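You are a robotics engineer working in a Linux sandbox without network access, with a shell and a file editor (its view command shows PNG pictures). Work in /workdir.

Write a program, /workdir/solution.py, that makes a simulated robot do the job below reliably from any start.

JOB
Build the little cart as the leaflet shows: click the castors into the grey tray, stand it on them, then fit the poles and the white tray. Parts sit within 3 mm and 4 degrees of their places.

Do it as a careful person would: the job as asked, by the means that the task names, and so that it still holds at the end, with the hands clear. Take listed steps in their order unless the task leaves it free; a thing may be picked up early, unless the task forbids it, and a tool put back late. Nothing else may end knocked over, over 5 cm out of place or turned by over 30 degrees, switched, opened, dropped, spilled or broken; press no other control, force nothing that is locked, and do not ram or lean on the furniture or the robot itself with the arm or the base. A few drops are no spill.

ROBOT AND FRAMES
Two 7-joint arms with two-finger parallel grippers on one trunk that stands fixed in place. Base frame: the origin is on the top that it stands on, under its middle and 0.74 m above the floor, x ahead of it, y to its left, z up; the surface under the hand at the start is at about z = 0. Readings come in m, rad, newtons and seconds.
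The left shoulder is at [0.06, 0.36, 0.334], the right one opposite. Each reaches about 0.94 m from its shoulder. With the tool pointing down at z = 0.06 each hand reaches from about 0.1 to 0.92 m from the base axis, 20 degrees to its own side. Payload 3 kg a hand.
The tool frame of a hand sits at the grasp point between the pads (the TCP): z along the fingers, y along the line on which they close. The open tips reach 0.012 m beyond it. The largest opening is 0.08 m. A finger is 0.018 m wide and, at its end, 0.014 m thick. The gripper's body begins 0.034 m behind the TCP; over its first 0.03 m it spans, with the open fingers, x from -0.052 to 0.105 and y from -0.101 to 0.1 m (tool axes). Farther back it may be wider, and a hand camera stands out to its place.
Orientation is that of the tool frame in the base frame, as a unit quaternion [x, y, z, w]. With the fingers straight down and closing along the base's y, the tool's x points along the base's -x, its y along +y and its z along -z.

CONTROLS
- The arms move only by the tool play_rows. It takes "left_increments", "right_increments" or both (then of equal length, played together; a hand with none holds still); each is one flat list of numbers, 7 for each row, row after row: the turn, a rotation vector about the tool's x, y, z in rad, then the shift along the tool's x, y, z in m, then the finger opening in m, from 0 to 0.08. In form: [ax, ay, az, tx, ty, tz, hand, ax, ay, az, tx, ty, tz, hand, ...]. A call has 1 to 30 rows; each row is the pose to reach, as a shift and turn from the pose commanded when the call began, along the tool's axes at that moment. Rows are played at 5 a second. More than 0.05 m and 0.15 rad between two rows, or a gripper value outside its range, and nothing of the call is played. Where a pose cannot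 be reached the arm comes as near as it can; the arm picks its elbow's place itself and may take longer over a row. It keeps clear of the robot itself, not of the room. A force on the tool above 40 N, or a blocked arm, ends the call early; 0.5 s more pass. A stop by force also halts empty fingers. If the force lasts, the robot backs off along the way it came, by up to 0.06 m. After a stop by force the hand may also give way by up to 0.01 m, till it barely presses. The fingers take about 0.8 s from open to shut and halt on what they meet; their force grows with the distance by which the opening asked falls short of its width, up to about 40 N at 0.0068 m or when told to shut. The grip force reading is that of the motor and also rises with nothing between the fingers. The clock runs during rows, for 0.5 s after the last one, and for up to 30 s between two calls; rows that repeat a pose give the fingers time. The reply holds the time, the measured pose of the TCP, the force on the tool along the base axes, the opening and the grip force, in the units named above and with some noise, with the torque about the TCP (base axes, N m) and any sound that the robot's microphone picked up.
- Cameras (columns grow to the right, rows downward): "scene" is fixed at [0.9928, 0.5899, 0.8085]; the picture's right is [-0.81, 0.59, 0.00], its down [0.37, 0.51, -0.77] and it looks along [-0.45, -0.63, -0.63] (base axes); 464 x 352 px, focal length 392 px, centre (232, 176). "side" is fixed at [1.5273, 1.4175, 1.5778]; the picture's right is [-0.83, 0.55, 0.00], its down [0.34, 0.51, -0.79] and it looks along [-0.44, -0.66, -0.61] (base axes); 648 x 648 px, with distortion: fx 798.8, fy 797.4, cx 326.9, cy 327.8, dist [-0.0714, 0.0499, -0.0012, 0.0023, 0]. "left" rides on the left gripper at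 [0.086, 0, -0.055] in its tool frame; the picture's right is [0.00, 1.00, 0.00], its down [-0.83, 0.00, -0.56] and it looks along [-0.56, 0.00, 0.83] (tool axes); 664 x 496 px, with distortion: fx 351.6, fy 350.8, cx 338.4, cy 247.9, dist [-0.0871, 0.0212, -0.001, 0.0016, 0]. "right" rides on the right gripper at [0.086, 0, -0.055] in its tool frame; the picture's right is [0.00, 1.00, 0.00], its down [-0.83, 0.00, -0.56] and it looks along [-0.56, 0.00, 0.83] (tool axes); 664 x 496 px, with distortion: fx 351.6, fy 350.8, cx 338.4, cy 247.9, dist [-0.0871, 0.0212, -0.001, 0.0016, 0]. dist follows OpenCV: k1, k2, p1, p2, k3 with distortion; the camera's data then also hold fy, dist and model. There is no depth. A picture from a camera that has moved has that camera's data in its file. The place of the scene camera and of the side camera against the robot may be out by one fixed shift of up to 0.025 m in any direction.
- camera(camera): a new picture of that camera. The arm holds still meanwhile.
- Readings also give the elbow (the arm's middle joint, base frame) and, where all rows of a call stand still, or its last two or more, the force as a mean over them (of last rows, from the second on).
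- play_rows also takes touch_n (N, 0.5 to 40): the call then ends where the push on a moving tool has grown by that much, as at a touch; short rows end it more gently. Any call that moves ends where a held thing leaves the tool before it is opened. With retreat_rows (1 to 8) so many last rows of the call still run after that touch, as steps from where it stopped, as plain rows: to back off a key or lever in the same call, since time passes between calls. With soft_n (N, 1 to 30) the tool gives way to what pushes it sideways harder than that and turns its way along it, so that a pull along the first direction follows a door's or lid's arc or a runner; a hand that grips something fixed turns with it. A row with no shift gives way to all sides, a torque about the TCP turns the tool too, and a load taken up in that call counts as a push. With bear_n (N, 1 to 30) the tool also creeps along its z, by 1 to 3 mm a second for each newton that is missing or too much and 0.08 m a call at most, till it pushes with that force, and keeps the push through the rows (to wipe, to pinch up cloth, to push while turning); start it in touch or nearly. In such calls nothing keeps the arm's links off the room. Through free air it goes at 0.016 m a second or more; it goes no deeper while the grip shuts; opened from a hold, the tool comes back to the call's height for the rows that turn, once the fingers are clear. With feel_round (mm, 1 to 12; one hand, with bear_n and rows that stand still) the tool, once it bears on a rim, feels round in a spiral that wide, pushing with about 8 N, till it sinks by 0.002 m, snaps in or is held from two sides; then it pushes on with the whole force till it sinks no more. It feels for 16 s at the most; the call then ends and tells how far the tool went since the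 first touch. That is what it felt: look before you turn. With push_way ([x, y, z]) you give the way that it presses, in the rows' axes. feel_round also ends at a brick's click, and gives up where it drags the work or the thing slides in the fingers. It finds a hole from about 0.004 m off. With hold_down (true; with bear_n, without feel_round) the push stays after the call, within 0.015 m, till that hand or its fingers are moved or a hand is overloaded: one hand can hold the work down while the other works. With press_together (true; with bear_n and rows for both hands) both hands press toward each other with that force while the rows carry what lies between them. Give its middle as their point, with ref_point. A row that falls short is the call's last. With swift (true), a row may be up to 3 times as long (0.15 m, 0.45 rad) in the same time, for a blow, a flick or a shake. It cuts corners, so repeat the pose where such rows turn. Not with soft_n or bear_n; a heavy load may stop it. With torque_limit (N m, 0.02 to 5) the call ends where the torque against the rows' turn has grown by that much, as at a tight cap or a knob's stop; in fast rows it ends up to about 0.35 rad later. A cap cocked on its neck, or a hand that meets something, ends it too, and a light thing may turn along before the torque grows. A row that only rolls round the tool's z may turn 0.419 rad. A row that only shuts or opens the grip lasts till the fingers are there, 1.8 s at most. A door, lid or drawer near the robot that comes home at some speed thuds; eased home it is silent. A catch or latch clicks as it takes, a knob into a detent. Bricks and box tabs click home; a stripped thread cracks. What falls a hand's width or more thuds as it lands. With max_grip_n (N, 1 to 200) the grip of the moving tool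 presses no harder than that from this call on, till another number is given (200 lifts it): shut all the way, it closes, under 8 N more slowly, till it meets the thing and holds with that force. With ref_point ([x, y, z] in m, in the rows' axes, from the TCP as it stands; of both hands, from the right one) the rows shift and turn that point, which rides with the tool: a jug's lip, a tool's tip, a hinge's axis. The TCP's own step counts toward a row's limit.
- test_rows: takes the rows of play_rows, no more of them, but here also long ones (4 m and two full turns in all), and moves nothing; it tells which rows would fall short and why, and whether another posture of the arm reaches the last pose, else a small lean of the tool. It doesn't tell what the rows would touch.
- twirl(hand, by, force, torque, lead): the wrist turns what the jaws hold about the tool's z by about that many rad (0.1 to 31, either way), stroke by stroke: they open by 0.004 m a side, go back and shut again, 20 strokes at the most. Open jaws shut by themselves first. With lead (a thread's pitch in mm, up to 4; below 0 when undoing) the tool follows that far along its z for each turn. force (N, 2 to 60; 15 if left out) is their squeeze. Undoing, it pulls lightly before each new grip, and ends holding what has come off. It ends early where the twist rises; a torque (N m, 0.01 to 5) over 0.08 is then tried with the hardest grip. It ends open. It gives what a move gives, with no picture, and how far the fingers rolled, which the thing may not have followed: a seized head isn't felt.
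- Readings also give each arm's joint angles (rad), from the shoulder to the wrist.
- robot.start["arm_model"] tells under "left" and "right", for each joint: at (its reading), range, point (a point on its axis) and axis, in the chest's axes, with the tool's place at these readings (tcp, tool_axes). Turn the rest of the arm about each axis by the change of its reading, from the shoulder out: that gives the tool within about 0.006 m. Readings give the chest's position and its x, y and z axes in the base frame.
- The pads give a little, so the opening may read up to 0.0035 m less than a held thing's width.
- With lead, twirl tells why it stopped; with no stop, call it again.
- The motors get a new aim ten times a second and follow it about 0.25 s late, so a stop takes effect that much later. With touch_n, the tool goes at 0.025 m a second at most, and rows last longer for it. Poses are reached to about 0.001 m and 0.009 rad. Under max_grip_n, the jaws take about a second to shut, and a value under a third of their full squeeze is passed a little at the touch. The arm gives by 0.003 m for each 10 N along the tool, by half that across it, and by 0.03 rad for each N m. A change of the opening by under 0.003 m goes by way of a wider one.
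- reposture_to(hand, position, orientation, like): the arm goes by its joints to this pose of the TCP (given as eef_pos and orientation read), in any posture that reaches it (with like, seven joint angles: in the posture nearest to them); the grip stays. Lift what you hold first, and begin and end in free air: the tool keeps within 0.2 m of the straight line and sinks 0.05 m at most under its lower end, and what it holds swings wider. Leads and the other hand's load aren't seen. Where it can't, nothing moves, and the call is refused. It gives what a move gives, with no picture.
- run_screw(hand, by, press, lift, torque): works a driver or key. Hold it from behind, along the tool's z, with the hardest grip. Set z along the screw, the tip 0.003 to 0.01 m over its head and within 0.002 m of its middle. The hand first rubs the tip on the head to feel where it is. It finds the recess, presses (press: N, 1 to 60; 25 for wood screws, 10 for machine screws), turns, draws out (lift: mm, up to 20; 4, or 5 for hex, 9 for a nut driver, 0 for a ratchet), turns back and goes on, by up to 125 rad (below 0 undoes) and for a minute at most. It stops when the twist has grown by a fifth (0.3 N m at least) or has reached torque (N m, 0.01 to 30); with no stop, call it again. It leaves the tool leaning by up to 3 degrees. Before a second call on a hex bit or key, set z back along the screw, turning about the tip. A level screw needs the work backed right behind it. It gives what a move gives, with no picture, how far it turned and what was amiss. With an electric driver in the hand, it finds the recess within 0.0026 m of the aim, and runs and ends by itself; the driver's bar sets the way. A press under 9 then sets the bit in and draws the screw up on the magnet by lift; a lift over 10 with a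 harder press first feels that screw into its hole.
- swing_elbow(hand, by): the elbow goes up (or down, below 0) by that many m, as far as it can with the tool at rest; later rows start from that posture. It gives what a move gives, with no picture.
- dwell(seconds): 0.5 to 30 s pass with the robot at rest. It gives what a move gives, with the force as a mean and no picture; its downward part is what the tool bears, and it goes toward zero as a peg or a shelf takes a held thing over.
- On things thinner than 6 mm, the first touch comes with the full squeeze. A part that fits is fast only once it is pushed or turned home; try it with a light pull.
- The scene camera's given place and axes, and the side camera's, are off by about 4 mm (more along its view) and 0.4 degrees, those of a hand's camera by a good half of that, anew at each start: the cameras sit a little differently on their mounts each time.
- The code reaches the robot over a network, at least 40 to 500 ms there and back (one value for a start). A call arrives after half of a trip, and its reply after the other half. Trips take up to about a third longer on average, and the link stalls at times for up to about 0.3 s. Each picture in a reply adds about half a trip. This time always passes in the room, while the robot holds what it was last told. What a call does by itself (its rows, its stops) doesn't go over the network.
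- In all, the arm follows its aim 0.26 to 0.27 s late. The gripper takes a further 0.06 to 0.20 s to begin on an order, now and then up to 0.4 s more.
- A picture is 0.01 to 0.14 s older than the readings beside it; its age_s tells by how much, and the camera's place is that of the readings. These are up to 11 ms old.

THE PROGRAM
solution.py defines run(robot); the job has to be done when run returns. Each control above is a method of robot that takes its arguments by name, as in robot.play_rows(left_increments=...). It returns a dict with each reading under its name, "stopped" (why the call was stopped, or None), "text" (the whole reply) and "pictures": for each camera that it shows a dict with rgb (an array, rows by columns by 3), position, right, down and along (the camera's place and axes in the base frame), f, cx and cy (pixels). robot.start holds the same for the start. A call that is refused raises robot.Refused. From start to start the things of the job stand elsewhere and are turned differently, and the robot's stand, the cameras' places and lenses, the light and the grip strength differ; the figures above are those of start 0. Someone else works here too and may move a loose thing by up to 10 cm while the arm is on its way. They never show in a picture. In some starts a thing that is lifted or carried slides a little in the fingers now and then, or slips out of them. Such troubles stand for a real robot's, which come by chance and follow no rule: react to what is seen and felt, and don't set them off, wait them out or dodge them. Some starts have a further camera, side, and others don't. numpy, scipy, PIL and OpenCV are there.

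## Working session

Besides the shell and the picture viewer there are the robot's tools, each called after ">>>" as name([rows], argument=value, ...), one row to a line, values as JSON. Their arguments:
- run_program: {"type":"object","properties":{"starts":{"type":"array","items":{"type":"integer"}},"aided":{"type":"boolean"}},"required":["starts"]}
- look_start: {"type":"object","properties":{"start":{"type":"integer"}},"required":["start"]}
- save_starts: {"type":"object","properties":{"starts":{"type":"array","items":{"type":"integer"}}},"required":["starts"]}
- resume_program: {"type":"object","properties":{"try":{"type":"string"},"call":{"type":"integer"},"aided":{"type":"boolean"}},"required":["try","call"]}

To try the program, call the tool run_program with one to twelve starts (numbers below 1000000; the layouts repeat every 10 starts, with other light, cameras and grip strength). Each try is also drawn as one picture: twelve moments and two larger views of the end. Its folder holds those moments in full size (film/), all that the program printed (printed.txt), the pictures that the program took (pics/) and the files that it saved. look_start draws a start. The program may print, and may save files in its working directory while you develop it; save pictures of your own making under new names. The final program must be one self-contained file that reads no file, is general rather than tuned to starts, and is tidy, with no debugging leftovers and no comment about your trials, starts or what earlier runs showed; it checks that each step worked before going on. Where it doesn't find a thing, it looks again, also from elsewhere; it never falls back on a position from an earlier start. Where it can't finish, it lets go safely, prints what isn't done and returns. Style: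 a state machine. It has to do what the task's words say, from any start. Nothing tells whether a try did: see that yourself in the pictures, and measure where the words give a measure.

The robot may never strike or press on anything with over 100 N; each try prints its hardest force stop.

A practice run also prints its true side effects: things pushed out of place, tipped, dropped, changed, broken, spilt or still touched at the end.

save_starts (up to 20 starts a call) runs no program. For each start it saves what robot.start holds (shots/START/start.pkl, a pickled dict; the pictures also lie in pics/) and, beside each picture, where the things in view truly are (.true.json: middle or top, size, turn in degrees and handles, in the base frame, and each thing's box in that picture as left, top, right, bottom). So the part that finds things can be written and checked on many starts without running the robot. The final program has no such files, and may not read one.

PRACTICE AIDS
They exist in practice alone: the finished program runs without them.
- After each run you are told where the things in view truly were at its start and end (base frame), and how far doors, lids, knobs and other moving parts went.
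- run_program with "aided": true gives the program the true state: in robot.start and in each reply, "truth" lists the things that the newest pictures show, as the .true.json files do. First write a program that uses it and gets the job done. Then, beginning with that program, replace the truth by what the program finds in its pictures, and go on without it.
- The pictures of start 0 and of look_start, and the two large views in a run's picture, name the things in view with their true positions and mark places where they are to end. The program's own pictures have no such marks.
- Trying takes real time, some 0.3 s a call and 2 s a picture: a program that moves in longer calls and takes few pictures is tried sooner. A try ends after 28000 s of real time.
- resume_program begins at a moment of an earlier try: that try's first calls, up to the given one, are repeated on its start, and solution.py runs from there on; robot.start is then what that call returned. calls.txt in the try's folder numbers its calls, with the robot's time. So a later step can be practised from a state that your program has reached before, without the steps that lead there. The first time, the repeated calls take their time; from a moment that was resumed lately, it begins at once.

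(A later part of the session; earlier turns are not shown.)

View /workdir/runs/048_start119/film.png

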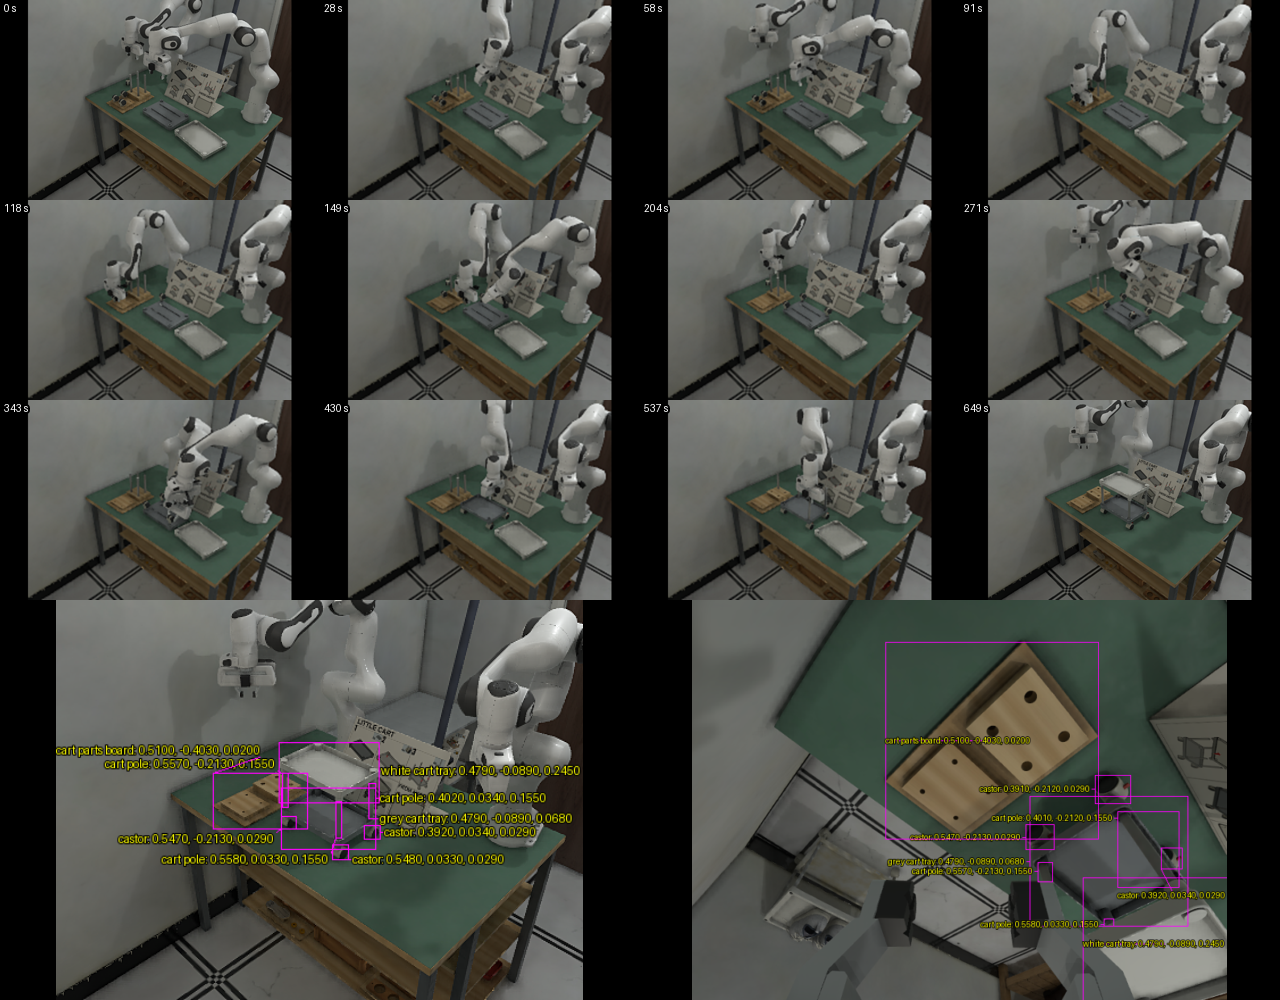

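```bash
cd /workdir; cmp solution.py /tmp/sol_v4.py && cmp solution.py runs/048_start125/solution.py && echo same; ls runs/048_start119/pics | grep png | tr '\n' ' '; echo; awk '$4!="play_rows"{printf "%s:%s:%s ",$1,$2,substr($4,1,3)}' runs/048_start119/calls.txt
```

```text
same
000_left.png 000_right.png 000_scene.png 000_side.png 002_left.png 005_left.png 009_right.png 011_right.png 014_right.png 016_right.png 019_right.png 021_right.png 024_right.png 030_left.png 032_left.png 035_left.png 037_left.png 040_left.png 045_right.png 047_right.png 055_right.png 064_right.png 066_right.png 074_right.png 081_right.png 084_left.png 096_right.png 098_right.png 105_right.png 122_right.png 124_right.png 134_right.png 136_right.png 152_left.png 154_left.png 157_right.png 159_right.png 162_right.png 164_right.png 167_right.png 170_right.png 176_right.png 179_left.png 181_left.png 194_left.png 196_left.png 204_right.png 206_right.png 221_left.png 223_left.png 226_right.png 229_right.png 231_right.png 233_right.png 239_right.png 247_right.png 249_right.png 255_right.png 263_right.png 265_right.png 271_right.png 279_right.png 281_right.png 287_right.png 296_left.png 298_left.png 306_right.png 308_right.png 316_right.png 318_right.png 327_right.png 329_right.png 
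2:2.6:cam 4:5.7:cam 7:12.0:cam 9:15.3:cam 11:21.4:cam 13:23.9:cam 15:28.6:cam 17:32.9:cam 19:35.2:cam 23:50.5:cam 25:52.9:cam 27:57.6:cam 29:61.9:cam 31:64.2:cam 34:84.9:cam 36:87.7:cam 42:98.1:cam 49:111.6:cam 51:114.4:cam 57:124.6:cam 63:133.2:cam 65:140.1:cam 74:171.5:cam 76:174.2:cam 82:186.8:cam 89:200.1:rep 90:201.9:rep 91:203.8:rep 92:205.7:rep 93:207.6:rep 94:208.5:rep 95:209.5:rep 96:210.6:rep 97:210.7:cam 99:214.2:cam 101:231.7:rep 102:233.6:rep 103:234.5:rep 104:235.5:rep 105:236.5:rep 106:237.5:rep 107:238.5:rep 108:238.6:cam 110:241.4:cam 116:255.6:rep 117:257.2:rep 118:258.9:rep 119:259.7:rep 123:271.2:cam 125:274.3:cam 128:280.7:cam 130:284.0:cam 132:292.1:cam 134:294.2:cam 137:305.1:cam 139:307.7:cam 145:319.3:cam 147:325.4:cam 149:328.6:cam 156:356.2:rep 157:358.2:rep 158:359.1:rep 160:365.3:cam 162:368.0:cam 169:387.9:cam 171:394.4:cam 184:440.8:cam 186:444.1:cam 189:450.4:cam 191:453.7:cam 193:460.0:cam 195:462.7:cam 201:474.3:cam 208:489.9:cam 210:492.7:cam 216:503.0:cam 223:515.8:cam 225:518.5:cam 231:530.1:cam 238:544.8:cam 240:547.6:cam 246:558.1:cam 254:578.7:cam 256:581.4:cam 263:596.4:cam 265:600.2:cam 273:618.7:cam 275:622.1:cam 283:640.3:cam 285:643.2:cam 
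```

View /workdir/runs/048_start119/pics/162_right.png

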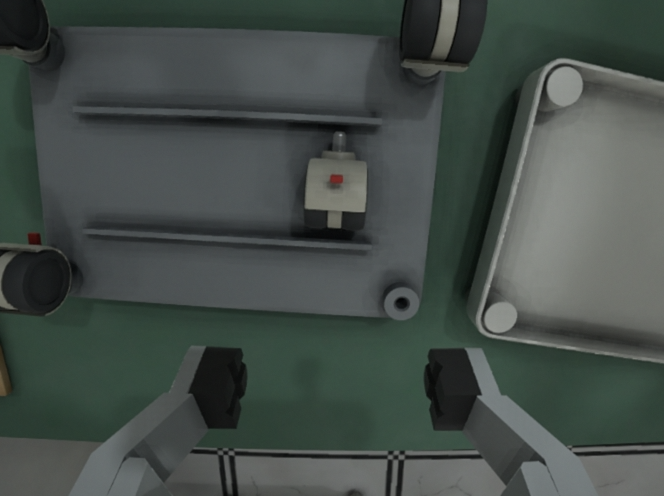

